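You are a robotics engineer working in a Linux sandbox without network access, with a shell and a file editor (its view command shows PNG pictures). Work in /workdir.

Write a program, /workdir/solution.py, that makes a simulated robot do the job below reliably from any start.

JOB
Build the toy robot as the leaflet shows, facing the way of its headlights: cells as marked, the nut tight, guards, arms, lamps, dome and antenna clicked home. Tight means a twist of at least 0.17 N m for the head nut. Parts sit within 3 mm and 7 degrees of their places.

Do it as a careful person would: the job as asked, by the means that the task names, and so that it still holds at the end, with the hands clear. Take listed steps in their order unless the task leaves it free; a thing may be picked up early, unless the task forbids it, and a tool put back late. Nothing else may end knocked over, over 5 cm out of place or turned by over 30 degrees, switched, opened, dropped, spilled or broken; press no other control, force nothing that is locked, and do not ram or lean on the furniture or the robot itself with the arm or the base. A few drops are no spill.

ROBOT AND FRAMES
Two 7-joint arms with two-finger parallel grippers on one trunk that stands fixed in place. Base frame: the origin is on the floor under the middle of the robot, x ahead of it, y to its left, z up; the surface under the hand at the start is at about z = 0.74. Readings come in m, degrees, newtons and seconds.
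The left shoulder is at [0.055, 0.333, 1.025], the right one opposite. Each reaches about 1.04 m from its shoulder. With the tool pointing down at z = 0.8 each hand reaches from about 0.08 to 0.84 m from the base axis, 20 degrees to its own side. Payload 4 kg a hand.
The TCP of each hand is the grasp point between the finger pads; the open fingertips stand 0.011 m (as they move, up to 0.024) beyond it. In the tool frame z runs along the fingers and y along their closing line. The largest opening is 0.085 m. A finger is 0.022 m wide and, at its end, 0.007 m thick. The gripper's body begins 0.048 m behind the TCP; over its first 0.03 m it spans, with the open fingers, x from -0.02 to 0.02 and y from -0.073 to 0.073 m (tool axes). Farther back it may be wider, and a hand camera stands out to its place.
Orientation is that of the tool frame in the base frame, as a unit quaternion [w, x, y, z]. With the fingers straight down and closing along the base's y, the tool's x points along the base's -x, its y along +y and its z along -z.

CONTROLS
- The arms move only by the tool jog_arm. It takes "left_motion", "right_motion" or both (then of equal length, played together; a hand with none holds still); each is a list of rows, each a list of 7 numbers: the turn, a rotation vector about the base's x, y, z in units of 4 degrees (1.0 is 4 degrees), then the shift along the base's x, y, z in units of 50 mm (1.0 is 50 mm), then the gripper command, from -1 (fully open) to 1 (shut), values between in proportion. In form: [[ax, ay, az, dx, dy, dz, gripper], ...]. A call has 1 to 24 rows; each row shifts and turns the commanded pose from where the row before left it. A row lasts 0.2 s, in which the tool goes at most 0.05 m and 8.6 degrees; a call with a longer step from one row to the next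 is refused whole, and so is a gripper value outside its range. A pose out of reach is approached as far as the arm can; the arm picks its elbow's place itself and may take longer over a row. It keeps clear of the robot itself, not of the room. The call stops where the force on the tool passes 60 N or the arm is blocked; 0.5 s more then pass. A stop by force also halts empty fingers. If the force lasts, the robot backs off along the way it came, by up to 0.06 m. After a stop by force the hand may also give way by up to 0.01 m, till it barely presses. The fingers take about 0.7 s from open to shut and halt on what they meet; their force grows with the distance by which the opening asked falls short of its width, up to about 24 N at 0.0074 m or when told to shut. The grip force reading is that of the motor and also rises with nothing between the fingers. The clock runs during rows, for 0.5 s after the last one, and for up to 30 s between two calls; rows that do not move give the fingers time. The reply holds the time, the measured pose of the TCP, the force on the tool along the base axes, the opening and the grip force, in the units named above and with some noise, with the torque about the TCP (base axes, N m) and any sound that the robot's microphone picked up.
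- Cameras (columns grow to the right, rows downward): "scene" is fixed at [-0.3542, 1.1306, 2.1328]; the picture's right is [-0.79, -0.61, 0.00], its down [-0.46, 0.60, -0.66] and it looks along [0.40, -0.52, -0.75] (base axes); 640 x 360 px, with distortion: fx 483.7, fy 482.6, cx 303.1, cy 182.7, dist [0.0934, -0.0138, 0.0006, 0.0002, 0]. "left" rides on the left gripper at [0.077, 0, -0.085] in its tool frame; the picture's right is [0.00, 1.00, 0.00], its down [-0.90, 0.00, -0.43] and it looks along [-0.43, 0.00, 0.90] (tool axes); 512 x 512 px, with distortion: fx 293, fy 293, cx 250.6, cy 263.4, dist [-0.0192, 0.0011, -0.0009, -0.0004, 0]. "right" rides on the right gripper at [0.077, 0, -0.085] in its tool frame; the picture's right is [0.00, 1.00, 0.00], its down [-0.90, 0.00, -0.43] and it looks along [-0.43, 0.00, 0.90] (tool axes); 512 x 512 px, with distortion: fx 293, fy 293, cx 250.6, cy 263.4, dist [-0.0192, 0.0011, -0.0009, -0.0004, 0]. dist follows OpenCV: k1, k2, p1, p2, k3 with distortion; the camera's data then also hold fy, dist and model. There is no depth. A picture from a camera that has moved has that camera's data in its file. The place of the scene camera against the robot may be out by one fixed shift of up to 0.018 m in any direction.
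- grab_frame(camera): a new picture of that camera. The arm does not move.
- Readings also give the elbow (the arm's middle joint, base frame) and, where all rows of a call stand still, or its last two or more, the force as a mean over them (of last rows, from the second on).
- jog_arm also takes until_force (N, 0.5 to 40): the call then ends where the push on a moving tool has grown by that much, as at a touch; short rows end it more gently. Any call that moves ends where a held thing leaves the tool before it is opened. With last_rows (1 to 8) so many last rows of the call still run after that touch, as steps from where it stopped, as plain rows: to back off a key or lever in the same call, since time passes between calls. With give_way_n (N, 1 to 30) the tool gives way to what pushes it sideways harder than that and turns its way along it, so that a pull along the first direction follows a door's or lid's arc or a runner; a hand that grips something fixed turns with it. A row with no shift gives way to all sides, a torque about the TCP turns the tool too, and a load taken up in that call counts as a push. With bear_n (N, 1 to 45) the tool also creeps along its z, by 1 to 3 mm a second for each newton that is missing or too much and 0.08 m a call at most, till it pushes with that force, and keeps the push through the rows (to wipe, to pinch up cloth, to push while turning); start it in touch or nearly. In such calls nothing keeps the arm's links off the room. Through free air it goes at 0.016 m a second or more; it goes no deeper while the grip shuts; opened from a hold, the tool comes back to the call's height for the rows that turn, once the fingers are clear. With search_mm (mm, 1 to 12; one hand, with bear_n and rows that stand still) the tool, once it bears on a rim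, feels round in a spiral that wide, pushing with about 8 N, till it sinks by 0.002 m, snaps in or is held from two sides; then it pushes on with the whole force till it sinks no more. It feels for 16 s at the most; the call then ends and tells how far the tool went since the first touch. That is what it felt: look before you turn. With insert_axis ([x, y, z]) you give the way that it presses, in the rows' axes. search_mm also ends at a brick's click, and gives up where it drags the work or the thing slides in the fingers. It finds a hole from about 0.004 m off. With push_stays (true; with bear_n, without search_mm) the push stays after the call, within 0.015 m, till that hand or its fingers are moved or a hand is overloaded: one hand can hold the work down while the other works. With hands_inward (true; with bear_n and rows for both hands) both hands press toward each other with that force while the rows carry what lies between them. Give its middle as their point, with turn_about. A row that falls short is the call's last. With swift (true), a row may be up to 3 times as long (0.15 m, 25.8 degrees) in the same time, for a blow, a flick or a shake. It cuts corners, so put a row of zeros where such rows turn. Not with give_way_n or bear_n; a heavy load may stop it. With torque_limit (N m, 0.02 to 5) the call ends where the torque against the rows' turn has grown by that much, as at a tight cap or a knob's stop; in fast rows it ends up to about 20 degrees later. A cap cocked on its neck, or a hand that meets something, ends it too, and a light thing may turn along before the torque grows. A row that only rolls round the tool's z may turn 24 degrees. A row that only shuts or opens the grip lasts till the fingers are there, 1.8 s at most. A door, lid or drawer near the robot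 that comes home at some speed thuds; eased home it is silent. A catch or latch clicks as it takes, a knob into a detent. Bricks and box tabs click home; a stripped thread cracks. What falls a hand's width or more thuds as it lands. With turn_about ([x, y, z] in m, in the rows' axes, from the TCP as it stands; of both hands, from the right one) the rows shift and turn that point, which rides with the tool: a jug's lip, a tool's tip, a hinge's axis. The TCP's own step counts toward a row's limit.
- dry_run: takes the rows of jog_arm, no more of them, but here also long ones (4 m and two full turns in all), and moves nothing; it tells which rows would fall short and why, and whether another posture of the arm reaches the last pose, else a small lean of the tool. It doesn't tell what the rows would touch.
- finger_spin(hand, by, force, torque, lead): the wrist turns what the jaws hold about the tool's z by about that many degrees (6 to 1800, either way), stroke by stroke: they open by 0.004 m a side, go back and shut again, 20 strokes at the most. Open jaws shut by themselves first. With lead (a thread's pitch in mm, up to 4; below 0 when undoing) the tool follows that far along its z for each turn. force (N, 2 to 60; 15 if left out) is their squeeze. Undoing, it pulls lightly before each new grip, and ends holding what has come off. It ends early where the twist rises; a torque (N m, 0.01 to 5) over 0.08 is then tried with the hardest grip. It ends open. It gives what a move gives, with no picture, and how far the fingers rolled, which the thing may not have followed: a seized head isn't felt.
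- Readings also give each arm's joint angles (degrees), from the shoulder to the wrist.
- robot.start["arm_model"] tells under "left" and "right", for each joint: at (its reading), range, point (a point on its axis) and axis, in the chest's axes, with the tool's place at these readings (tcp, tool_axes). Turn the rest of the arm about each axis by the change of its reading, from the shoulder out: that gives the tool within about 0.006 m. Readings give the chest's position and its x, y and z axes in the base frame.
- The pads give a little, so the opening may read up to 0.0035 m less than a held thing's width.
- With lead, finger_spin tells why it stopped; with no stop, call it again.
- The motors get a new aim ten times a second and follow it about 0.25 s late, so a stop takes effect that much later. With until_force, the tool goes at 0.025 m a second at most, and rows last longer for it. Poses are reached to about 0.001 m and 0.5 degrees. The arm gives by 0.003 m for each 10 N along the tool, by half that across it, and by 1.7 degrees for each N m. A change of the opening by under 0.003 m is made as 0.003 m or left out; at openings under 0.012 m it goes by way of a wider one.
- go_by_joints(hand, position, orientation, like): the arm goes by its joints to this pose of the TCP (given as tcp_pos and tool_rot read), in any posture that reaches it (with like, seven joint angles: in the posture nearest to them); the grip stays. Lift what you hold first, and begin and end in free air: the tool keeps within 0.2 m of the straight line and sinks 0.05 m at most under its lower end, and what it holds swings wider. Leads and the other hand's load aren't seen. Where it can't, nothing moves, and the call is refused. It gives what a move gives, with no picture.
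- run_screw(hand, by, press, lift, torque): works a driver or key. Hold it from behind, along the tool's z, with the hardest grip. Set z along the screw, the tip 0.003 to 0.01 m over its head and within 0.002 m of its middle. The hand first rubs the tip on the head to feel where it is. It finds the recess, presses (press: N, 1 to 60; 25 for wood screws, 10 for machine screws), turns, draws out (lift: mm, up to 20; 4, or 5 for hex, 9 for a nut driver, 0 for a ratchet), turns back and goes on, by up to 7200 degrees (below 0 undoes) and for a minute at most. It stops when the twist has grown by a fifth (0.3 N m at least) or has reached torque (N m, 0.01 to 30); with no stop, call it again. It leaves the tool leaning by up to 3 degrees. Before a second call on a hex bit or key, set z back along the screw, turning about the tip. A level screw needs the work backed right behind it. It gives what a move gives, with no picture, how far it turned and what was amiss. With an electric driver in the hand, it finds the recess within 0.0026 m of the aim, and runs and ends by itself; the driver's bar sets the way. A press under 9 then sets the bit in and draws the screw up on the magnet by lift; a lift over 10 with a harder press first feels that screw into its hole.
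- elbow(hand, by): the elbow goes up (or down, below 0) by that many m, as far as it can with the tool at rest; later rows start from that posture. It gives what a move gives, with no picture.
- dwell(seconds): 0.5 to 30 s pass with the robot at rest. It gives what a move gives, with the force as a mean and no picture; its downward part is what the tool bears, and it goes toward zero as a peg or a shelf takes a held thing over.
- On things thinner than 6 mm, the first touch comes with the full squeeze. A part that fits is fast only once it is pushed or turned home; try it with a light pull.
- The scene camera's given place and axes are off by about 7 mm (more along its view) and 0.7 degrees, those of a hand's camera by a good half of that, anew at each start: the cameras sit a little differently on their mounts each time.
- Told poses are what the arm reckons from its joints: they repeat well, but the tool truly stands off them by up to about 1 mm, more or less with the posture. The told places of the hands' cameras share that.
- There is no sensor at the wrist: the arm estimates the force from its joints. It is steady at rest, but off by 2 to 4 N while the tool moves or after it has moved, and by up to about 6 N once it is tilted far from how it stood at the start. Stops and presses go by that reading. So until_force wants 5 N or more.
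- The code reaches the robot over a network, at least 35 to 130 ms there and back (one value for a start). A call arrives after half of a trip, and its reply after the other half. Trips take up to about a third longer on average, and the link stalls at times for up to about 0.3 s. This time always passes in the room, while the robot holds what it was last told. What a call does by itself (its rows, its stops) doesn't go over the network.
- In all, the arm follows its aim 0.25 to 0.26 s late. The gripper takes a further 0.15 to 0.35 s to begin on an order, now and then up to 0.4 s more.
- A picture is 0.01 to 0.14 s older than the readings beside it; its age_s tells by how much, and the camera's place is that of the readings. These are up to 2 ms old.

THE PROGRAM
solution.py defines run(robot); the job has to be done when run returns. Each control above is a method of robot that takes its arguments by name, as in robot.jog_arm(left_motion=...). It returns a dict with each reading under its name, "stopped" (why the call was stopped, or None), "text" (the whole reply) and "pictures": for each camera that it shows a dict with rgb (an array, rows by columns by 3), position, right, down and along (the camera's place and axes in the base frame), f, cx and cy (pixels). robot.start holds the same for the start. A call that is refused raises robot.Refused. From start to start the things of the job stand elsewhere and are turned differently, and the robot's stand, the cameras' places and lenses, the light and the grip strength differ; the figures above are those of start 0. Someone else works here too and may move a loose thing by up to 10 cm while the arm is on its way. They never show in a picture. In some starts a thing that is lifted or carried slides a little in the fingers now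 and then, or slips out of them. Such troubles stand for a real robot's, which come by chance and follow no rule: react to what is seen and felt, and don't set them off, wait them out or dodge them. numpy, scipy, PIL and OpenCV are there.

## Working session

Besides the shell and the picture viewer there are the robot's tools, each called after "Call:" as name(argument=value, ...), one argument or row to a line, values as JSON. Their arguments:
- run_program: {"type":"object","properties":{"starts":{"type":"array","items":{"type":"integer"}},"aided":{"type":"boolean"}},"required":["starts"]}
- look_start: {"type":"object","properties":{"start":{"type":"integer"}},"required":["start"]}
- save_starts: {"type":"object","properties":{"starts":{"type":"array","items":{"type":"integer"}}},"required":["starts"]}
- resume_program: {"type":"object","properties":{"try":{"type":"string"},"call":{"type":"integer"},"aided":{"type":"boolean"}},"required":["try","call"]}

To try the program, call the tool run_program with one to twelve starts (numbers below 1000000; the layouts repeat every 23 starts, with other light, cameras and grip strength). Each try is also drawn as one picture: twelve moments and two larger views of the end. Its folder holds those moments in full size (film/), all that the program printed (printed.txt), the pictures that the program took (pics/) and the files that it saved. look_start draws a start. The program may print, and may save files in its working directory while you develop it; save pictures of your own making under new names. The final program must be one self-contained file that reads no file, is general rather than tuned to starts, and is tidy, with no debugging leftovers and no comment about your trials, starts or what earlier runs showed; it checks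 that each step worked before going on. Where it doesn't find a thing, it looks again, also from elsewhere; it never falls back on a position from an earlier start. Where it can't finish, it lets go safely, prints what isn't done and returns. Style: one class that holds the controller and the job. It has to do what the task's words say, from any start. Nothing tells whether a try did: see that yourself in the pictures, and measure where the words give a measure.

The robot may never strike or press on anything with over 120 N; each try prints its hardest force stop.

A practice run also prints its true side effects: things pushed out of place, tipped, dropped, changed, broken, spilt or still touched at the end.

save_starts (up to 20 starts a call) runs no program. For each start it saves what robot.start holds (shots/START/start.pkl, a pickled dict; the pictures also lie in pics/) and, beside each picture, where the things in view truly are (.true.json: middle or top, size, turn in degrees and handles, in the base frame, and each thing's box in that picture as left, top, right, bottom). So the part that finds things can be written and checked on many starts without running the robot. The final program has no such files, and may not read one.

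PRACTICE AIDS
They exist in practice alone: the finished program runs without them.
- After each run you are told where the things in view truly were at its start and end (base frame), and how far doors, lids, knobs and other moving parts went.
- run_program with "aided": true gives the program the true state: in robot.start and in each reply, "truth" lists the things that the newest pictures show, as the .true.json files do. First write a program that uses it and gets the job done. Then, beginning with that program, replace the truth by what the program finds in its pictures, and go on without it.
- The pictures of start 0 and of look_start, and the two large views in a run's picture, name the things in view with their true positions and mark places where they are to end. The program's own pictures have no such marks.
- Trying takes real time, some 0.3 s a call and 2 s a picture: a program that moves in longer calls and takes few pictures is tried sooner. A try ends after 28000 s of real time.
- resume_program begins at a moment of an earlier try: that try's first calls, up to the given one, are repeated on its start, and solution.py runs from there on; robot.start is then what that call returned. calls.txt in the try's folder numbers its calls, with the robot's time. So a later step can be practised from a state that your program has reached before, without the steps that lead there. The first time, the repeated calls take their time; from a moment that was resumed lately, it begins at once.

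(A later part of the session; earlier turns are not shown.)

```bash
cd /workdir; cat src/i_room.py
```

```text
# ---------------------------------------------------------------- room for the arms

HOVER = 0.018
RELIEF_STEP, RELIEF_LOW, RELIEF_SIZE = 1.5 * MM, np.array([-0.05, -0.8]), (760, 1150)
MARGINS = ((1.5, 0.8), (4.5, 1.8), (9.0, 2.5), (18.0, 6.0))
FINGER_FINES, BODY_FINES = (np.inf, 0.7, 0.2, 0.0), (np.inf, np.inf, 0.8, 0.3)
PARKS = {"left": pose((0.40, 0.57, 1.09), downward(-150)), "right": pose((0.44, -0.30, 1.09), downward(180))}
VIAS = np.array([pose((x, y, z), downward(180)) for x in (0.3, 0.42, 0.56) for y in np.arange(-0.25, 0.56, 0.16) for z in (0.96, 1.1)])


def relief_cells(points):
    cells = ((points[..., :2] - RELIEF_LOW.astype(np.float32)) / RELIEF_STEP + 0.5).astype(np.int32)
    return np.ravel_multi_index((cells[..., 0], cells[..., 1]), RELIEF_SIZE, mode="clip")


def room_round(mat, bodies, joints, floor, barred):
    """The height of all that stands about, once for each margin (sideways, upwards) of the hand and once for the
    arm's links; the places of the two arms; the floor under which a hand doesn't travel; and the spots to which
    a hand has found no way."""
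    heights = np.full(RELIEF_SIZE, TABLE_TOP, np.float32)
    pixels = lambda corners: np.int32((moved(mat, np.c_[corners, np.zeros(4)])[:, 1::-1] - RELIEF_LOW[::-1]) / RELIEF_STEP + 0.5)
    wall = oblong(1.5, 0.5) - (0, 0.5 - BENCH[0, 1])
    cv2.fillConvexPoly(heights, pixels(oblong(*MAT_HALF) * MM), MAT_TOP)
    cv2.fillConvexPoly(heights, pixels(wall), 2.0)
    points = np.concatenate([moved(T, shape.cloud) for shape, T in bodies])
    np.maximum.at(heights.reshape(-1), relief_cells(points), points[:, 2].astype(np.float32))
    disc = lambda radius: cv2.getStructuringElement(cv2.MORPH_ELLIPSE, (2 * round(radius * MM / RELIEF_STEP) + 1,) * 2)
    links = cv2.fillConvexPoly(cv2.dilate(heights, np.ones_like(disc(55))) + 0.055, pixels(wall + (0, 0.11)), 2.0)
    return Record(layers=[cv2.dilate(heights, disc(sideways)) + upwards * MM for sideways, upwards in MARGINS], links=links,
                  floor=floor, barred=barred, arms={hand: skeleton(hand, joints[hand])[0] for hand in HANDS})


def strain(room, hand, joints):
    """How awkward postures are; infinite where the arm may not go."""
    points = skeleton(hand, np.nan_to_num(joints))
    spare = np.minimum(joints - JOINT_LOW, JOINT_HIGH - joints) - (0, 0, 0, 3, 0, 0, 0)
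    allowed = (spare.min(1) > 2) & (points[:, 2, 1] < 0.62) & (points[:, 2, 2] > 1.12) & (points[:, 5, 0] > 0.17)
    allowed &= np.all(points[:, :5, 2] > room.links.take(relief_cells(points[:, :5])), axis=1)
    allowed &= cdist(points.reshape(-1, 3), room.arms[OTHER[hand]]).reshape(len(points), -1).min(1) > 0.16
    cramped = np.sum(np.maximum(1 - spare / (30, 30, 30, 20, 30, 18, 40), 0) ** 2, axis=1)
    return np.where(allowed, cramped + 3 * np.maximum(1 - np.abs(joints[:, 5]) / 30, 0) ** 2, np.inf)


def reach_cost(room, hand, tools):
    return strain(room, hand, postures(hand, tools))


def hand_boxes(narrow, wide):
    """Boxes (x, y, z ranges in mm, the side of +y) that hold the fingers, and the rest, between two openings."""
    near, far, tip = narrow / MM / 2, wide / MM / 2, finger_tip(narrow) / MM
    fingers = [((-11, 11), (near, far + 6.7), (tip - 37.5, tip)), ((-9, 9), (far + 6, far + 13), (tip - 38, tip - 6))]
    body = [((-19, 19), (near, far + 18), (tip - 60, tip - 38)), ((-14, 14), (far + 18, far + 31), (-60, tip - 44)),
            ((-20, 20), (0, 40), (-98, -48)), ((-14, 14), (40, max(62, far + 31)), (-95, -57)),
            ((-37, 37), (0, 30), (-180, -95)), ((-55, -37), (0, 15), (-120, -79)), ((37, 97), (0, 15), (-115, -80)),
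            ((0, 80), (0, 47), (-158, -135)), ((-44, 44), (0, 44), (-350, -180))]
    return np.array(fingers), np.array(body)


def box_points(boxes, spacings):
    """Points all over the boxes and their mirror images."""
    points = []
    for box, spacing in zip(boxes, spacings):
        grid = np.stack(np.meshgrid(*[np.linspace(*ends, int(np.ptp(ends) / spacing) + 2) for ends in box]), -1).reshape(-1, 3)
        points.append(grid[np.any((grid[..., None] == box) & (box != 0), axis=(1, 2))])
    points = np.concatenate(points)
    return np.float32(np.r_[points, points * (1, -1, 1)] * MM)


@functools.cache
def hand_probes(narrow, wide):
    """Point sets of the hand with their fines; the first sets are few, to refuse most poses quickly."""
    fingers, body = hand_boxes(narrow, wide)
    fingers, body = box_points(fingers, (6, 8)), box_points(body, (13, 14, 14, 14, 16, 14, 14, 18, 32))
    return [(fingers[::7], FINGER_FINES[:1]), (body[::11], BODY_FINES[:2]), (fingers, FINGER_FINES), (body, BODY_FINES)]


def hand_points(*widths):
    """Points of the hand for the openings that span the given ones."""
    return np.concatenate([points for points, _ in hand_probes(round(min(widths), 3), round(max(widths), 3))[2:]])


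def crowding(room, probes, tools):
    """The fines for tool poses that come near to something; infinite where they touch it."""
    cost = np.zeros(len(tools))
    for points, fines in probes:
        alive = np.flatnonzero(np.isfinite(cost))
        for chunk in np.array_split(alive, 1 + len(alive) * len(points) // 200000):
            world = moved(np.float32(tools[chunk]), points)
            cells = relief_cells(world)
            for heights, fine in zip(room.layers, fines):
                cost[chunk] += np.where(np.any(world[..., 2] < heights.take(cells), axis=1), fine, 0)
    return cost


def unobstructed(room, points, tools):
    """Whether points that ride with the tool keep a wide margin at each of its poses, and stay over the floor."""
    world = moved(np.float32(tools), np.float32(points))
    return np.all(world[..., 2] > np.maximum(room.layers[-1].take(relief_cells(world)), room.floor) + 6 * MM, axis=1)


def exits(room, hand, tool, points, widest):
    """Poses in the open that lie in a straight line from a tool pose, with their costs; the cheapest first."""
    directions = [UP, -tool[:3, 2]] + [slope(yaw, descent) for yaw in range(0, 360, 45) for descent in (-55, -15)]
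    lengths = np.arange(25) * 0.01
    options = []
    for k, direction in enumerate(directions):
        line = np.array([shift(length * direction) @ tool for length in lengths])
        cost = np.cumsum(crowding(room, [(points, (4, 0.4, 0.05))], line) + 0.03) + 0.2 * (k > 0)
        reach = reach_cost(room, hand, line)
        cost += np.where(lengths > 0, reach, min(reach[0], 2)) + np.cumsum(np.isinf(reach)) * 0.3
        free = np.flatnonzero(unobstructed(room, widest, line) & np.isfinite(cost) & (lengths >= 0.04 * (k > 0)))
        options += [(cost[i], line[i]) for i in free[:1 if k else None:5]]
    return sorted(options, key=lambda option: option[0])[:8]


def route(room, hand, joints, start, goal, loads):
    """Legs of tool poses: out into the open, across, and in to the goal; None if there is no way. The loads are
    the points that ride with the tool on these three stretches."""
    outs, backs = exits(room, hand, start, *loads[:2]), exits(room, hand, goal, loads[2], loads[1])
    if not outs or not backs or np.isinf(reach_cost(room, hand, goal)[0]):
        return None
    vias = postures(hand, VIAS)
    vias[:, 6] = (joints[6] + postures(hand, goal)[0, 6]) / 2
    vias = vias[np.isfinite(strain(room, hand, vias))]
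    nodes = np.nan_to_num(np.r_[[follow(hand, joints, between(start, tool, 0.03))[-1] for _, tool in outs],
                                postures(hand, [tool for _, tool in backs]), vias[unobstructed(room, loads[1], forward(hand, vias)[0])]])
    places = forward(hand, nodes)[0][:, :3, 3]
    weights = cdist(places, places) + cdist(nodes, nodes, "chebyshev") / 300 + 0.2
    tolls = np.add.outer([cost for cost, _ in outs], [cost for cost, _ in backs])

    @functools.cache
    def leg(first, last):
        tools = sweep(hand, nodes[first], nodes[last])
        if unobstructed(room, loads[1][::2], tools).all():
            track = follow(hand, nodes[first], tools)
            if np.isfinite(strain(room, hand, track)[min(4, len(track) - 1):]).all() and np.abs(track[-1] - nodes[last]).max() < 100:
                return list(tools)
        weights[first, last] = np.inf
        return None

    for _ in range(400):
        lengths, before = dijkstra(weights, indices=range(len(outs)), return_predecessors=True)
        totals = lengths[:, len(outs):len(outs) + len(backs)] + tolls
        if np.isinf(totals.min()):
            break
        out, back = np.unravel_index(np.argmin(totals), totals.shape)
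        chain = [len(outs) + back]
        while chain[0] != out:
            chain.insert(0, before[out, chain[0]])
        legs = [leg(first, last) for first, last in zip(chain, chain[1:])]
        if all(legs):
            return [between(start, outs[out][1], 0.014), *legs, between(backs[back][1], goal, 0.012)]
    return None


def viewpoints(room, hand, point, distance, directions):
    """Tool poses that show a point from a distance, and what they cost; best when seen along one of the directions."""
    tools = downward(*np.reshape(np.meshgrid(np.arange(0, 360, 15), (0, 12, 24, 36)), (2, -1)))
    sights = (tools @ turn(1, 8) @ MOUNT)[:, :3, 2]
    tools[:, :3, 3] = point - distance * sights - tools[:, :3, :3] @ MOUNT[:3, 3]
    astray = angle(sights[:, None], np.reshape(directions, (-1, 3))).min(1)
    return tools, np.where(unobstructed(room, hand_points(0.085), tools), reach_cost(room, hand, tools) + (astray / 20) ** 2, np.inf)


# ---------------------------------------------------------------- ways to hold a part

def pinch(axis, width, spans, cost=0.0, middle=0.0):
    """Pads that close along an axis on a patch, given by its ranges (mm) along the two other axes."""
    ranges = [*spans[:axis], (middle, middle), *spans[axis:]]
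    patch = np.stack(np.meshgrid(*[np.linspace(*ends, int(np.ptp(ends) / 2) + 1) for ends in ranges]), -1).reshape(-1, 3)
    frame = shift(patch.mean(0) * MM) @ (turn(2, 90), np.eye(4), turn(0, 90))[axis]
    return Record(frame=frame, width=width * MM, patch=moved(inverse(frame), patch * MM), cost=cost)


def rolled(grip, degrees, width, cost):
    """A pinch turned about the part's x axis."""
    return Record(frame=grip.frame @ turn(0, degrees), width=width * MM, patch=grip.patch, cost=cost)


ROUGH = 1.5  # the cost of a pinch that is only good for moving a part on the mat
BELLOWS, FLANKS = pinch(1, 16.9, ((13, 52), (10.6, 10.6))), pinch(1, 23, ((-26, 26), (0, 13)))
LAMP = [pinch(1, 14.4, ((0, 0), (0, 12))), pinch(2, 19.3, ((-4, 4), (-4, 4)), ROUGH, 9.65)]
PINCHES = {
    "guard": [FLANKS, pinch(2, 13, ((-24, 24), (-11, 11)), ROUGH, 6.5)] + [rolled(FLANKS, a, 25.9, ROUGH) for a in (-20, 20)],
    "cell": [pinch(2, 50, ((-9, 9), (-9, 9))), pinch(1, 25.6, ((0, 0), (-23, 23)), ROUGH)],
    "cover": [pinch(0, 66, ((-38, 38), (0, 21))), pinch(2, 34, ((-14, 14), (-14, 14)), ROUGH, 17)],
    "waist ring": [pinch(1, 45.5, ((0, 0), (0, 18))), pinch(2, 17.8, ((-16, 16), (-16, 16)), ROUGH, 8.9)],
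    "torso": [pinch(0, 46, ((-34, 34), (51, 68))), pinch(2, 68, ((-22, 22), (-36, 36)), ROUGH, 34)],
    "backpack": [pinch(1, 36, ((-6, 6), (0, 50))), pinch(0, 29, ((-14, 14), (0, 50)), ROUGH, 4.5)],
    "panel": [pinch(0, 4, ((-26, 26), (30, 54))), pinch(1, 52, ((-2, 2), (4, 28)), ROUGH)],
    "neck ring": [pinch(1, 33.4, ((0, 0), (0, 12))), pinch(2, 12, ((-12, 12), (-12, 12)), ROUGH, 6)],
    "head": [pinch(0, 46, ((-22, 22), (0, 38))), pinch(2, 43.8, ((-12, 12), (-12, 12)), ROUGH, 21.9)],
    "nut": [pinch(1, 24.6, ((0, 0), (4, 17))), pinch(2, 17.3, ((-6, 6), (-6, 6)), ROUGH, 8.65)],
    "arm": [BELLOWS, pinch(1, 17.8, ((54, 73), (1, 10)), 0.8)] + [rolled(BELLOWS, a, 16.9, 1.2) for a in (-90, -68, -45, -22, 22, 45, 68)],
    "claw": [pinch(1, 18, ((-9, 6), (0, 12))), pinch(1, 32, ((22, 22), (0, 12)), ROUGH), pinch(2, 12, ((-9, 30), (-9, 9)), ROUGH, 6)],
    "antenna": [pinch(1, 13.5, ((0, 0), (12, 28))), pinch(1, 10, ((0, 0), (85, 89)), 0.8)],
    "dome": [pinch(1, 41.6, ((0, 0), (0, 21)))],
    "green lamp": LAMP, "red lamp": LAMP}


def openings(width):
    """A roomy and a tight opening of the fingers round a part."""
    return min(width + 11 * MM, 0.085), max(width + 5.5 * MM, 13 * MM)


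@functools.cache
def holds(name, index):
    """Tool poses in a part's frame for one of its pinches, and their costs."""
    grip, shape = PINCHES[name][index], SHAPES[name]
    tip = finger_tip(grip.width)
    fingers, body = hand_boxes(grip.width + 0.6 * MM, grip.width + 2 * MM)
    boxes = np.r_[fingers + [(-1.5, 1.5), (0, 0), (0, 1.5)], body[:7] + [(-4, 4), (-3, 4), (-4, 4)]] * MM
    cloud = shape.cloud[::1 + len(shape.cloud) // 1200]
    tools, costs = [], []
    pitches, flips = range(0, 360, 9), (0, 180)
    if KINDS[name].spins == ROUND:
        pitches, flips = ((0, 7.5), flips) if abs(grip.frame[2, 1]) > 0.5 else (pitches, (0,))
    for pitch, flip in itertools.product(pitches, flips):
        spun = turn(1, pitch) @ turn(2, flip)
        patch = moved(spun.T, grip.patch)[:, ::2]
        step = max(2 * MM, np.ptp(patch[:, 0]) / 14)
        across = step * np.arange(np.ceil((patch[:, 0].min() - 6 * MM) / step), (patch[:, 0].max() + 6 * MM) / step)
        deep = np.arange(patch[:, 1].min() + 3.2 * MM, min(patch[:, 1].max() + 5 * MM, patch[:, 1].min() + 45 * MM), 1.5 * MM)
        tips = np.stack(np.meshgrid(across, deep), -1).reshape(-1, 2)
        inside = np.abs(patch - tips[:, None] + (0, 18.75 * MM))
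        cover = np.clip(np.min((11 * MM, 18.75 * MM) - inside, axis=2) / (3.5 * MM), 0, 1)
        size = cover.sum(1) * (2 if np.ptp(grip.patch, axis=0)[::2].min() < 5 * MM else 0.3)
        tips, cover, size = tips[size > 3], cover[size > 3], size[size > 3]
        centre = cover @ patch / cover.sum(1, keepdims=True)
        lever = np.linalg.norm(centre - moved(inverse(grip.frame @ spun), shape.middle)[::2], axis=1)
        cost = grip.cost + 8 / size + lever / (40 * MM) + (np.abs(centre[:, 0] - tips[:, 0]) / (9 * MM)) ** 2
        if name == "arm":
            cost += 2 * (inverse(grip.frame @ spun)[0, 3] < tips[:, 0])  # the fingers would hide its socket
        local = moved(inverse(grip.frame @ spun), cloud)
        places = np.c_[tips[:, 0], np.zeros(len(tips)), tips[:, 1] - tip]
        for box in boxes:
            points = local[(np.abs(local[:, 1]) > box[1, 0]) & (np.abs(local[:, 1]) < box[1, 1])]
            x, z = (points[:, k] - places[:, k:k + 1] for k in (0, 2))
            cost[np.any((x > box[0, 0]) & (x < box[0, 1]) & (z > box[2, 0]) & (z < box[2, 1]), axis=1)] = np.inf
        tools += [grip.frame @ spun @ shift(place) for place in places[cost < 4.5]]
        costs += list(cost[cost < 4.5])
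    return np.reshape(tools, (-1, 4, 4)), np.array(costs)


def alike(kind, T):
    """The poses in which a part looks as it does at T; a round one has one with a level y axis."""
    spins = kind.spins
    start = np.degrees(np.arctan2(T[2, 1], T[2, 0])) if spins == ROUND and abs(T[2, 2]) < 0.998 else 0
    return T @ turn(2, start + np.arange(spins) * 360 / spins)


def nearest_alike(kind, T, reference):
    """Of the poses in which a part looks as it does at T, the one nearest to a reference."""
    roll, pitch = heading(inverse(T) @ reference), 360 / kind.spins
    return T @ turn(2, roll if kind.spins == ROUND else pitch * round(roll / pitch))


def backed_off(tool, distance):
    """The tool moved along the direction nearest to up in which open fingers slide off what they held."""
    along = UP - 0.15 * tool[:3, 2] * (abs(tool[2, 1]) > 0.7)
    return shift(distance * unit(along - tool[:3, 1] * (along @ tool[:3, 1]))) @ tool


def lean_cost(up_in_tool):
    lean = np.degrees(np.arccos(np.clip(-up_in_tool, -1, 1)))
    return np.where(lean < 93, 0.35 * np.minimum(lean / 30, (lean / 30) ** 2), np.inf)


def station_costs(room, tools, width, opening, rise):
    """For each hand, the cost of standing at each tool pose and of coming down to it from a height."""
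    flat = tools.reshape(-1, 4, 4)
    cost = lean_cost(flat[:, 2, 2])
    alive = np.flatnonzero(np.isfinite(cost))
    cost[alive] += crowding(room, hand_probes(width, opening), flat[alive])
    alive = np.flatnonzero(np.isfinite(cost))
    costs = np.full((len(HANDS), len(flat)), np.inf)
    for k, hand in enumerate(HANDS if len(alive) else ()):
        costs[k, alive] = cost[alive] + sum(reach_cost(room, hand, shift(up * UP) @ flat[alive]) for up in (0, rise))
    for hand, spot in room.barred:
        costs[HANDS.index(hand)] += 2 * (np.linalg.norm(flat[:, :2, 3] - spot, axis=1) < 0.08)
    return costs.reshape((len(HANDS),) + tools.shape[:-2])


def best_move(part, room, T, goals, fines, rise, exact=False, hands=HANDS):
    """The cheapest way to take a part at T and leave it at one of the goals, which have fines. Holds like those
    that have failed on it cost more. An exact move needs a sure pinch, and one along its axis for the nut."""
    def costs_at(tools, width, rise):
        costs = station_costs(room, tools, width, openings(width)[1], rise)
        costs[[hand not in hands for hand in HANDS]] = np.inf
        for hand, failed in part.shunned:
            costs[HANDS.index(hand)] += np.exp(-np.sum((tools[..., :3, :3] - failed[:3, :3]) ** 2, axis=(2, 3)) / 0.3)
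        return costs

    kind, starts, best = part.kind, alike(part.kind, T), Record(cost=np.inf)
    for index, grip in enumerate(PINCHES[kind.name]):
        if exact and grip.cost == ROUGH:
            break
        tools, costs = holds(kind.name, index)
        bound = costs + sum(lean_cost((tools[:, :3, 2] @ places[:, 2, :3].T).min(1)) for places in (starts, goals))
        if exact and kind.name == "nut":
            bound[(tools[:, 2, 2] > -0.999) | (np.abs(tools[:, 0, 3]) > 0.1 * MM)] = np.inf
        for batch in np.array_split(np.argsort(bound), 1 + len(bound) * len(goals) // 1500):
            batch = batch[bound[batch] < min(best.cost - 0.25, 99)]
            put = costs_at(goals @ tools[batch, None], grip.width, rise) + fines - fines.min()
            batch, put = batch[np.isfinite(put).any((0, 2))], put[:, np.isfinite(put).any((0, 2))]
            get = costs_at(starts @ tools[batch, None], grip.width, 0.06)
            total = costs[batch] + get.min(2) + put.min(2)
            if total.min(initial=np.inf) < best.cost:
                k, g = np.unravel_index(np.argmin(total), total.shape)
                best = Record(cost=total[k, g], hand=HANDS[k], width=grip.width, hold=tools[batch[g]],
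                              start=starts[np.argmin(get[k, g])], goal=np.argmin(put[k, g]))
    best.cost += fines.min()
    if np.isfinite(best.cost):
        best.goal, (roomy, tight) = goals[best.goal], openings(best.width)
        crowds = [crowding(room, hand_probes(best.width, w), (best.start @ best.hold)[None])[0] for w in (roomy, tight)]
        best.opening = roomy if crowds[0] <= crowds[1] + 0.3 else tight
    return best


def meetings(taker):
    """The poses in which the panel is held out to a hand, which can't get at its faces while it lies flat."""
    return shift(0.5, 0.03, 1.02) @ turn(1, -25) @ turn(2, 90 * SIDE[taker]) @ turn(1, 45) @ turn(2, np.array([0, 180]))


def free_spot(room):
    """A roomy place on the mat that both hands reach well."""
    on_mat = cv2.distanceTransform(np.uint8(np.abs(room.layers[0] - MAT_TOP) < 3 * MM), cv2.DIST_L2, 3)[::4, ::4] * RELIEF_STEP
    space = cv2.distanceTransform(np.uint8(room.layers[0] < MAT_TOP + 3 * MM), cv2.DIST_L2, 3)[::4, ::4] * RELIEF_STEP
    xy = RELIEF_LOW + RELIEF_STEP * np.moveaxis(np.indices(RELIEF_SIZE)[:, ::4, ::4], 0, -1)
    merit = 3 * np.minimum(on_mat, 0.05) + np.minimum(space, 0.11) - 0.15 * np.linalg.norm(xy - (0.42, 0.05), axis=-1)
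    return np.r_[xy[np.unravel_index(np.argmax(merit), merit.shape)], MAT_TOP]


def rights_itself(shape, rest, axis, degrees):
    """Whether a part that is tipped from a rest about one of its axes falls back into it."""
    R = (rest @ turn(axis, np.array([degrees, degrees + 6 * np.sign(degrees)])))[:, 2, :3]
    return np.diff(np.max(R @ (shape.middle - shape.corners).T, axis=1))[0] > 0


def landings(kind, sides, spot, price):
    """Sets of poses in which a part may be let go to rest on one of the sides at a spot, and their fines, which
    include the price of that rest; level ones come first, then tipped ones."""
    for side in sides:
        if kind.name in HOMES and np.ptp(kind.shape.corners @ side[2, :3]) > 0.02:
            continue
        count = 1 if kind.spins == ROUND and abs(side[2, 2]) > 0.5 else 6
        rests = [standing(kind.shape, turn(2, 360 * k / count) @ side, spot) for k in range(count)]
        rests = [(rest, fine) for rest, fine in zip(rests, map(price, rests)) if np.isfinite(fine)]
        for degrees in (0, 18, 30) if rests else ():
            tips = [turn(axis, a) for axis in (0, 1) for a in (-degrees, degrees) if rights_itself(kind.shape, side, axis, a)]
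            options = [(shift(drop * UP) @ standing(kind.shape, variant @ tip, spot), fine + drop / (6 * MM))
                       for rest, fine in rests for variant in (alike(kind, rest)[::2] if kind.spins == ROUND else [rest])
                       for tip in (tips if degrees else [np.eye(4)]) for drop in (0, 3 * MM, 7 * MM)]
            if options:
                yield tuple(map(np.array, zip(*options)))


def side_of(T):
    """The side on which a part at T lies."""
    return min(SIDES, key=lambda side: angle(side[2, :3], T[2, :3]))


def best_stopover(part, room, spot, upright, direct, onward):
    """The cheapest way to set a part down on its upright side at a spot, from where the onward cost is less than the
    direct one; if it can't be stood so, it is brought a step nearer to that."""
    kind, side = part.kind, side_of(part.T)
    choices = [landings(kind, [upright], spot, lambda rest: cost if (cost := onward(rest)) < direct - 1.5 else np.inf)]
    if side is not upright and np.isinf(direct):
        sides = SIDES[1:2] if kind.spins == ROUND else SIDES[1:5] if side is SIDES[5] else [side] + SIDES[1:5]
        choices.append(landings(kind, sides, spot, lambda rest: min(onward(rest), 8)))
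    for goals, fines in itertools.chain(*choices):
        move = best_move(part, room, part.T, goals, fines, 0.06)
        if np.isfinite(move.cost):
            return move
    return Record(cost=np.inf)


def best_press(room, top):
    """The hand and the tool pose in which the shut fingers press best on the origin of a level frame, with their
    tip or with one of its long edges."""
    leans, slides = np.reshape(np.meshgrid((0, -15, 15, -28, 28, -36, 36, -45, 45), (0, -4, 4, -8, 8, -11, 11)), (2, -1))
    contacts = [turn(0, lean) @ shift(slide * MM, -6 * MM * np.sign(lean), -finger_tip(0)) for lean, slide in zip(leans, slides)]
    tools = top @ downward(np.arange(0, 360, 15))[:, None] @ contacts
    costs = station_costs(room, shift(5 * MM * UP) @ tools, 0.0, 0.0, 0.04) + np.abs(leans) / 40 + (slides / 10) ** 2
    k, *best = np.unravel_index(np.argmin(costs), costs.shape)
    return Record(cost=costs.min(), hand=HANDS[k], tool=tools[tuple(best)])


# ---------------------------------------------------------------- the leaflet's steps

def fitting(label, name, parent, place, depth, proud=2.5, click=0, slide=0, drop=0, gate=(0, 0), tip=0):
    """A part's seat on its parent, how deep it goes in and how proud of the seat it may stop (mm); at what height to
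    press for its click, or if it sticks as it slides; how far it may fall into the seat; from where it must come."""
    return Record(label=label, kind=KINDS[name], parent=parent, seat=shift(np.multiply(place, MM)) @ turn(1, tip),
                  depth=depth * MM, proud=proud * MM, click=click > 0, top=(click + slide) * MM,
                  drops=np.unique(np.linspace(0, drop, 4)) * MM, gate=np.r_[gate, 0] * MM, swings=name == "arm")


STEPS = [
    fitting("left guard", "guard", "base", (0, 57, 40), 8, 4, click=13),
    fitting("right guard", "guard", "base", (0, -57, 40), 8, 4, click=13),
    fitting("right cell", "cell", "base", (0, -23, 41), 12, drop=6, tip=90),
    fitting("left cell", "cell", "base", (0, 23, 41), 12, drop=6, tip=-90),
    fitting("cover", "cover", "base", (0, 0, 40), 178),
    fitting("waist ring", "waist ring", "base", (0, 0, 74), 144),
    fitting("torso", "torso", "base", (0, 0, 92), 126, drop=9),
    fitting("backpack", "backpack", "torso", (-42.5, 0, 12.5), 38, slide=50, gate=(-5, 0)),
    fitting("panel", "panel", "torso", (25.5, 0, 12), 38, slide=54.3, drop=20, gate=(5, 0)),
    fitting("neck ring", "neck ring", "base", (0, 0, 160), 58),
    fitting("head", "head", "base", (0, 0, 172), 46),
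    fitting("nut", "nut", "head", (0, 0, 38), 8, 9),
    fitting("left arm", "arm", "torso", (0, 52, 44), 14, 8, click=22, gate=(0, 10)),
    fitting("right arm", "arm", "torso", (0, -52, 44), 14, 8, click=22, gate=(0, -10)),
    fitting("left claw", "claw", "left arm", (64.7, 0, 10), 13),
    fitting("right claw", "claw", "right arm", (64.7, 0, 10), 13),
    fitting("green lamp", "green lamp", "head", (0, 37, 23.2), 8, 4.5, click=19.3),
    fitting("red lamp", "red lamp", "head", (0, -37, 23.2), 8, 4.5, click=19.3),
    fitting("dome", "dome", "head", (0, 0, 38), 18, 5, click=34),
    fitting("antenna", "antenna", "backpack", (0, 0, 37), 11.5, 5, click=93)]


def seats(step, parent):
    """The poses in which a part may be let go at its step, and their fines."""
    return (np.concatenate([shift(drop * UP) @ alike(step.kind, parent @ step.seat) for drop in step.drops]),
            np.repeat(step.drops, step.kind.spins) / (12 * MM))
```

```bash
cd /workdir; cat src/a_head.py src/b_kin.py
```

```text
"""Builds the toy robot of the leaflet with two arms and their hand cameras."""
import contextlib
import functools
import itertools
from types import SimpleNamespace as Record

import cv2
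import numpy as np
from scipy import linalg, ndimage
from scipy.sparse.csgraph import dijkstra
from scipy.spatial.distance import cdist
from scipy.spatial.transform import Rotation

MM = 0.001
UP = np.array([0.0, 0.0, 1.0])
HANDS = ("left", "right")
OTHER = {"left": "right", "right": "left"}
TABLE_TOP, MAT_TOP = 0.740, 0.748


# ---------------------------------------------------------------- rigid poses (4 x 4, metres)

def unit(v):
    v = np.asarray(v, float)
    return v / np.maximum(np.linalg.norm(v, axis=-1, keepdims=True), 1e-12)


def turn(axis, degrees):
    """Pose(s) turned about the coordinate axis 0, 1 or 2."""
    a = np.radians(degrees)
    T = np.tile(np.eye(4), np.shape(a) + (1, 1))
    i, j = (axis + 1) % 3, (axis + 2) % 3
    T[..., i, i] = T[..., j, j] = np.cos(a)
    T[..., j, i], T[..., i, j] = np.sin(a), -np.sin(a)
    return T


def shift(x, y=None, z=None):
    T = np.eye(4)
    T[:3, 3] = x if y is None else (x, y, z)
    return T


def pose(position, rotation):
    T = shift(position)
    T[:3, :3] = rotation[:3, :3]
    return T


def inverse(T):
    return np.linalg.inv(T)


def moved(T, points):
    return np.asarray(points) @ np.swapaxes(T[..., :3, :3], -1, -2) + (T[:3, 3] if T.ndim == 2 else T[:, None, :3, 3])


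def nudged(T, step):
    """T shifted, and turned about its own origin, along the world's axes."""
    return pose(T[:3, 3] + step[:3], Rotation.from_rotvec(step[3:]).as_matrix() @ T[:3, :3])


def offset(A, B):
    """The step for which nudged(B, step) is A."""
    return np.r_[A[:3, 3] - B[:3, 3], Rotation.from_matrix(A[:3, :3] @ B[:3, :3].T).as_rotvec()]


def apart(A, B):
    """Distance and angle in degrees between two poses."""
    step = offset(A, B)
    return np.linalg.norm(step[:3]), np.degrees(np.linalg.norm(step[3:]))


def angle(a, b):
    return np.degrees(np.arccos(np.clip(np.sum(unit(a) * unit(b), axis=-1), -1, 1)))


def aligning(a, b):
    """The least turn that takes direction a to direction b."""
    return pose(np.zeros(3), Rotation.align_vectors([unit(b)], [unit(a)])[0].as_matrix())


def bearing(direction):
    return np.degrees(np.arctan2(direction[1], direction[0]))


def heading(T):
    return bearing(T[:, 0])


def levelled(T):
    """The pose that stands upright on the mat where T is."""
    return pose(np.r_[T[:2, 3], MAT_TOP], turn(2, heading(T)))


def slope(yaw, descent):
    """The direction towards yaw that goes down by so many degrees."""
    return (turn(2, yaw) @ turn(1, descent))[:3, 0]


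def downward(yaw, lean=0.0):
    """The tool pointing down with its camera looking towards yaw; it leans that way too."""
    return turn(2, yaw) @ turn(1, 180.0 - lean)


def eased(rows):
    """Shares of a way for steps of at most one of its rows, shorter at the two ends."""
    count = int(np.ceil(rows + 1e-6))
    return np.r_[0.35, 1:count, count - 0.35, count] / count if count > 1 else np.ones(1)


def between(A, B, stride):
    """Poses on the straight way from A to B."""
    distance, degrees = apart(B, A)
    return [nudged(A, share * offset(B, A)) for share in eased(max(distance / stride, degrees / 8))]


# ---------------------------------------------------------------- the arms' kinematics

SIDE = {"left": 1.0, "right": -1.0}
JOINT_LOW = np.array([-175.0, -126.0, -175.0, 2.0, -175.0, -117.0, -175.0])
JOINT_HIGH = np.array([175.0, 126.0, 175.0, 145.0, 175.0, 117.0, 175.0])
UPPER_ARM, FOREARM, WRIST_TO_TCP = 0.4208, 0.3143, 0.3095
MOUNT = pose([0.0769, 0, -0.0847], Rotation.from_euler("zy", [90, -25.5], degrees=True).as_matrix())


def shoulder(hand):
    return np.array([0.06, 0.33 * SIDE[hand], 1.025])


def joint_signs(hand):
    s = SIDE[hand]
    return np.array([-s, 1, s, 1, s, 1, s])


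def forward(hand, joints):
    """Tool poses, elbows and wrists for rows of joint angles."""
    s = SIDE[hand]
    a = np.atleast_2d(joints) * joint_signs(hand)
    T = shift(shoulder(hand)) @ turn(2, a[:, 0]) @ turn(1, a[:, 1]) @ shift(0, 0.0117 * s, 0) @ turn(2, a[:, 2])
    T = T @ shift(0, 0, UPPER_ARM) @ turn(1, a[:, 3])
    elbow = T[:, :3, 3]
    T = T @ shift(0, -0.0129 * s, FOREARM) @ turn(2, a[:, 4]) @ turn(1, a[:, 5])
    return T @ shift(0, 0, WRIST_TO_TCP) @ turn(2, a[:, 6] + 180), elbow, T[:, :3, 3]


def postures(hand, tools):
    """The joint angles that reach the poses with the elbow up; NaN where there are none."""
    tools = np.reshape(tools, (-1, 4, 4))
    wrist = tools[:, :3, 3] - WRIST_TO_TCP * tools[:, :3, 2]
    aim = wrist - shoulder(hand)
    for _ in range(3):
        reach = np.linalg.norm(aim, axis=1, keepdims=True)
        along = aim / reach
        cosine = (UPPER_ARM ** 2 + reach ** 2 - FOREARM ** 2) / (2 * UPPER_ARM * reach)
        near = np.clip(cosine, -0.9999, 0.9999)
        upper = near * along + np.sqrt(1 - near ** 2) * np.cross(along, unit(np.cross(UP, along)))
        a = np.zeros((len(tools), 7))
        a[:, 0] = np.degrees(np.arctan2(along[:, 1], along[:, 0]))
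        a[:, 1] = np.degrees(np.arctan2(np.sum(upper[:, :2] * unit(along[:, :2]), axis=1), upper[:, 2]))
        a[:, 3] = angle(upper, aim - UPPER_ARM * upper)
        aim = aim + wrist - forward(hand, a * joint_signs(hand))[2]
    R = np.swapaxes(turn(2, a[:, 0]) @ turn(1, a[:, 1] + a[:, 3]), 1, 2) @ tools
    a[:, 4] = np.degrees(np.arctan2(R[:, 1, 2], R[:, 0, 2]))
    a[:, 5] = np.degrees(np.arccos(np.clip(R[:, 2, 2], -1, 1)))
    a[:, 6] = np.degrees(np.arctan2(-R[:, 2, 1], R[:, 2, 0]))
    a[np.abs(cosine[:, 0]) > 0.9999] = np.nan
    return a * joint_signs(hand)


def skeleton(hand, joints):
    """Points of the arm for rows of joint angles: five of its links (the third is the elbow), the wrist, and the hand."""
    tool, elbow, wrist = forward(hand, joints)
    links = [shoulder(hand) + k * (elbow - shoulder(hand)) for k in (0.5, 0.75, 1)] + [elbow + k * (wrist - elbow) / 3 for k in (1, 2, 3)]
    return np.concatenate([np.stack(links, 1), moved(tool, [(0, 0, -0.2), (0, 0, -0.1), (0, 0, 0), MOUNT[:3, 3]])], axis=1)


def swivel(hand, joints):
    """How far the elbow has swung from its highest place, in degrees."""
    _, elbow, wrist = forward(hand, joints)
    along, upper = unit(wrist[0] - shoulder(hand)), elbow[0] - shoulder(hand)
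    across = unit(np.cross(UP, along))
    return np.degrees(np.arctan2(upper @ across, upper @ np.cross(along, across)))


def follow(hand, joints, tools):
    """The postures of an arm that follows the poses with the least motion of its joints."""
    track, probe = [], np.r_[np.zeros((1, 7)), 0.01 * np.eye(7)]
    for goal in list(tools) + [tools[-1]]:
        T = forward(hand, joints + probe)[0]
        spin = T[1:, :3, :3] @ T[0, :3, :3].T
        slopes = np.c_[T[1:, :3, 3] - T[0, :3, 3], spin[:, 2, 1], spin[:, 0, 2], spin[:, 1, 0]].T / 0.01
        joints = joints + slopes.T @ np.linalg.solve(slopes @ slopes.T + 1e-9 * np.eye(6), offset(goal, T[0]))
        track.append(joints)
    track = np.array(track[:-2] + track[-1:])
    track[np.linalg.norm(forward(hand, track)[0][:, :3, 3] - np.array(tools)[:, :3, 3], axis=1) > 0.02] = np.nan
    return track


def sweep(hand, first, last):
    """Tool poses, at most a row apart, of an arm that goes straight by its joints from one posture to another."""
    shares = np.linspace(0, 1, 17)
    tools = forward(hand, first + np.outer(shares, last - first))[0]
    ways = np.linalg.norm(np.diff(tools[:, :3, 3], axis=0), axis=1)
    turns = np.degrees(Rotation.from_matrix(tools[1:, :3, :3] @ np.swapaxes(tools[:-1, :3, :3], 1, 2)).magnitude())
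    rows = np.r_[0, np.cumsum(np.maximum(np.maximum(ways / 0.036, turns / 7.8), np.abs(last - first).max() / 160 + 1e-6))]
    return forward(hand, first + np.outer(np.interp(eased(rows[-1]) * rows[-1], rows, shares), last - first))[0]
```

```bash
cd /workdir; cat src/d_shapes.py
```

```text
PANEL_SLOT, ANTENNA_BLOCK, MAT_HALF = (-105, 160), (-70, -385), (140, 430)


# Each part is drawn as it sits on the finished robot: x to the front, z up, its foot at z = 0.

def bore(radius, bottom, top):
    """The darkness in a narrow hole."""
    return turned("hole", (radius, bottom + 0.1), (radius, top - 0.1), count=12)


def base_pieces():
    deck, bay_y = 40, 23
    bay = oblong(25.75, 13.4)
    hull = oblong(55, 45, 6)
    half = np.concatenate([hull[:10], [(-55, 0), (55, 0)]]) - (0, bay_y)
    side = placed(shift(0, bay_y, 0), stack("grey", (half, 8), (half, deck), (bay, deck), (bay, 28)))
    side += block("grey", (-30, 30), (45, 68), (36, deck))
    rib = (15, 3.9)
    side += placed(shift(0, 57, 0), stack("grey", (oblong(*rib), deck), (oblong(*rib), 46.4),
                                             (oblong(rib[0] - 1, rib[1] - 1), 46.4 + 1.5)))
    track = oblong(64, 18, 17.99, 7) + (0, 18)
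    side += placed(turn(0, 90), prism("black", track, -67.8, -46.4))
    for x in (-45, -15, 15, 45):
        side += placed(shift(x, 67.8, 18) @ turn(0, -90), turned("gold", (13, 0), (13, 0.4), count=16))
    side += placed(shift(55, 26, 25) @ turn(1, 90), turned("glass", *cap(8, 0, 5.8, 3), count=16))
    marks = []
    for s in (1, -1):
        bar = prism("black", oblong(1.95, 8), deck, deck + 0.1)
        cross = prism("red", oblong(1.95, 8), deck, deck + 0.1) + prism("red", oblong(8, 1.95), deck, deck + 0.1)
        marks += placed(shift(41 * s, bay_y * s, 0), bar) + placed(shift(41 * s, -bay_y * s, 0), cross)
    square = oblong(5, 5)
    mast = stack("steel", (square, deck), (square, 206.5), (0.75 * square, 208))
    return mirrored(side) + marks + mast + turned("steel", (3, 208), (3, 218), count=12)


def guard_pieces():
    outline = np.array([(-60, 0), (60, 0), (60, 3), (25, 13), (-25, 13), (-60, 3)])
    return placed(turn(0, 90), prism("red", outline, -11.5, 11.5))


def cell_pieces():
    """The cell stands about its middle, its plus end up."""
    r = 12.8
    pieces = turned("navy", (r, -25), (r, 9.7)) + turned("cream", (r, 9.7), (r, 23))
    return pieces + turned("steel", (3.3, 23), (3.3, 25), count=12)


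def cover_pieces():
    hole, wall, inside = oblong(5.4, 5.4), oblong(33, 43, 5), oblong(31, 41, 3)
    boss = circle(19.8)
    return stack("blue", (hole, 19), (inside, 19), (inside, 0), (wall, 0), (wall, 21), (boss, 21),
                 (boss, 34), (hole, 34), hollow=True)


def waist_pieces():
    r, hole = 22.75, 7.5
    return turned("black", (hole, 0), (r, 0), (r, 17.8), (hole, 17.8), hollow=True, count=32)


def torso_pieces():
    hole, wall = oblong(5.4, 5.4), oblong(23, 39, 5.3)
    top, shelf = 68, 43.8
    side = block("blue", (-11.8, 11.8), (39, 63), (34.8, shelf))
    peg = oblong(4.5, 4.5)
    side += placed(shift(0, 52, 0), stack("grey", (peg, shelf), (peg, 56.2), (0.75 * peg, 56.2 + 2)))
    side += prism("gold", np.array([(17.8, 28), (-4.8, 28 + 7), (-4.8, 28 - 7)]), top, top + 0.1)
    front = [(26.7, 30), 23.2, (8.5, 50)]
    back = [(18.4, 22), 15, (8.5, 50)]
    for s, (wall_y, lip_y, zs) in ((1, front), (-1, back)):
        side += block("blue", (s * 23, s * 30.8), wall_y, zs)
        side += block("blue", (s * 28, s * 30.8), (lip_y, wall_y[0]), zs)
        side += block("blue", (s * 23, s * 30.8), (0, wall_y[0]), (zs[0], zs[0] + 3))
    return stack("blue", (hole, 0), (wall, 0), (wall, top), (hole, top), hollow=True) + mirrored(side)


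def panel_pieces():
    face = placed(shift(2, 0, 0), block("black", (0, 0.1), (-18.5, 18.5), (32.5, 46)))
    for y, material in ((-12.8, "red"), (0, "gold"), (12.8, "green")):
        face += placed(shift(2, y, 23) @ turn(1, 90), turned(material, (4.8, 0), (4.8, 0.1), count=14))
    return block("cream", (-2, 2), (-26, 26), (0, 54.3)) + face


def backpack_pieces():
    """The origin is under the antenna's socket; the flange is ahead."""
    top = 50
    pieces = prism("gold", oblong(10, 18, 4), 0, top)
    return pieces + block("gold", (10, 15), (-13.5, 13.5), (0, top)) + block("gold", (15, 19), (-18, 18), (0, top))


def neck_pieces():
    r, hole = 16.7, 7.5
    return turned("brass", (hole, 0), (r, 0), (r, 12), (hole, 12), hollow=True, count=32)


def head_pieces():
    hole, wall = oblong(5.4, 5.4), oblong(23, 27, 5)
    top, rim, ear = 37.9, 43.8, 23.2
    pieces = stack("grey", (hole, 0), (wall, 0), (wall, top), (hole, top), hollow=True)
    pieces += turned("grey", (14.4, top), (17.3, top), (17.3, rim), (14.4, rim), hollow=True)
    side = block("grey", (-8.8, 8.8), (27, 45), (14, ear))
    side += placed(shift(0, 36.9, 0), turned("steel", (2.6, ear), (2.6, 31.2), count=12))
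    side += block("gold", (23, 23 + 0.2), (4, 17.5), (19.5, 30))
    return pieces + mirrored(side) + block("black", (23, 23 + 0.1), (-22.8, 22.8), (4, 34))


def nut_pieces():
    r, step = 12.3, 3.2
    return turned("brass", (8.7, 0), (8.7, step), (r, step), (r, 17.3)) + bore(3, -0.2, 17.5)


def arm_pieces():
    """The origin is under the shoulder's socket."""
    hole, cube, peg = oblong(4.3, 4.3), oblong(11, 11, 2.8), oblong(3.5, 3.5)
    pieces = stack("grey", (hole, 14), (hole, 0), (cube, 0), (cube, 20.9), (0.72 * cube, 22))
    pieces += placed(shift(0, 0, 10.6) @ turn(1, 90), turned("black", (8.45, 11), (8.45, 53.6), count=16))
    pieces += block("grey", (53.6, 73.5), (-8.9, 8.9), (0.5, 10.1))
    return pieces + placed(shift(64.7, 0, 0), stack("grey", (peg, 10.1), (peg, 21.4), (0.7 * peg, 21.4 + 2)))


def claw_pieces():
    """The origin is under its square hole."""
    hole, wall, top = oblong(3.7, 3.7), oblong(9, 9) + (0, 0), 12
    section = np.array([(8.9, 0, 0), (8.9, 0, top), (16, 0, top), (16, 0, 0)])
    ring = skin([moved(shift(22.3, 0, 0) @ turn(2, a), section) for a in np.linspace(29, 360 - 29, 21)], "red")
    return stack("red", (hole, 0), (wall, 0), (wall, top), (hole, top), hollow=True) + ring


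def antenna_pieces():
    pieces = turned("steel", (2.8, 1.5), (2.8, 13), count=12)
    pieces += turned("black", (6.75, 13), (6.75, 29), (2.3, 32.2), count=16)
    ball = [(5 * np.sin(a), 88 - 5 * np.cos(a)) for a in np.linspace(0.3, 3.0, 7)]
    return pieces + turned("steel", (2, 32.2), (2, 88 - 4), count=12) + turned("red", *ball, count=12)


def dome_pieces():
    return turned("orange", (18.5, 22), (18.5, 0), (20.8, 0), *cap(20.8, 21, 13), count=32)


def lamp_pieces(colour):
    return turned(colour, (7.15, 0), *cap(7.15, 12.4, 6.9, 4), count=16) + bore(2.9, -0.2, 9)


def leaflet_pieces():
    """The card leans back from its foot, which runs along y; it is tiled, as a face can't be drawn in part."""
    tiles = [block("cream", (0, 2), (y, y + 110), (z, z + 100)) for y in range(-220, 220, 110) for z in range(0, 300, 100)]
    return placed(turn(1, 25), sum(tiles, []))


def stand_pieces():
    """What is fixed on the mat: the panel's slot, the antenna's block and the cells' cradles."""
    slot = stack("wood", *[(o + PANEL_SLOT, z) for o, z in ((oblong(7.5, 32), 0), (oblong(7.5, 32), 14),
                                                             (oblong(2.7, 27), 14), (oblong(2.7, 27), 0.1))])
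    cradles = [block("wood", (x - 1.5, x + 1.5), (y - 10, y + 10), (0, 4))[0] for x in (-113, -88) for y in (273, 368)]
    return slot + cradles + prism("wood", oblong(9, 9) + ANTENNA_BLOCK, 0, 11)


def finger_pieces(opening):
    """The hand in its tool frame; only the faces of the pads are drawn exactly."""
    gap, tip = opening / MM / 2 - 0.3, finger_tip(opening) / MM
    face = oblong(11, 18.75, 2.5, 3) + (0, tip - 18.75)
    pad = placed(turn(0, 90), prism("black", face, -gap - 0.2, -gap) + prism("hand", face, -gap - 6.9, -gap - 0.2))
    back = block("hand", (-9, 9), (gap + 5, gap + 14), (tip - 40, tip - 5))
    links = skin([np.c_[oblong(21, w) + (0, y), np.full(4, z)] for w, y, z in
                  ((32, 44, -90), (16.5, gap + 18.5, tip - 48), (9.7, gap + 10.3, tip - 37))], "hand")
    return mirrored(pad + back + links) + block("hand", (-20, 20), (-40, 40), (-90, -46))


def finger_tip(opening):
    """How far the finger tips stand beyond the TCP."""
    return -0.0329 + np.sqrt(0.05715 ** 2 - (opening / 2 - 0.005) ** 2)


SHAPES = {name: mesh(pieces) for name, pieces in {
    "base": base_pieces(), "guard": guard_pieces(), "cell": cell_pieces(), "cover": cover_pieces(),
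    "waist ring": waist_pieces(), "torso": torso_pieces(), "panel": panel_pieces(),
    "backpack": backpack_pieces(), "neck ring": neck_pieces(), "head": head_pieces(), "nut": nut_pieces(),
    "arm": arm_pieces(), "claw": claw_pieces(), "antenna": antenna_pieces(), "dome": dome_pieces(),
    "red lamp": lamp_pieces("red"), "green lamp": lamp_pieces("green")}.items()}
MAT = mesh(block("mat", (-140, 140), (-430, 430), (-8, 0)), 40)
LEAFLET, STANDS = mesh(leaflet_pieces(), 12), mesh(stand_pieces())
LEAFLET_FOOT = mesh(block("other", (-10, 210), (-232, 232), (0, 9)), 12)
```

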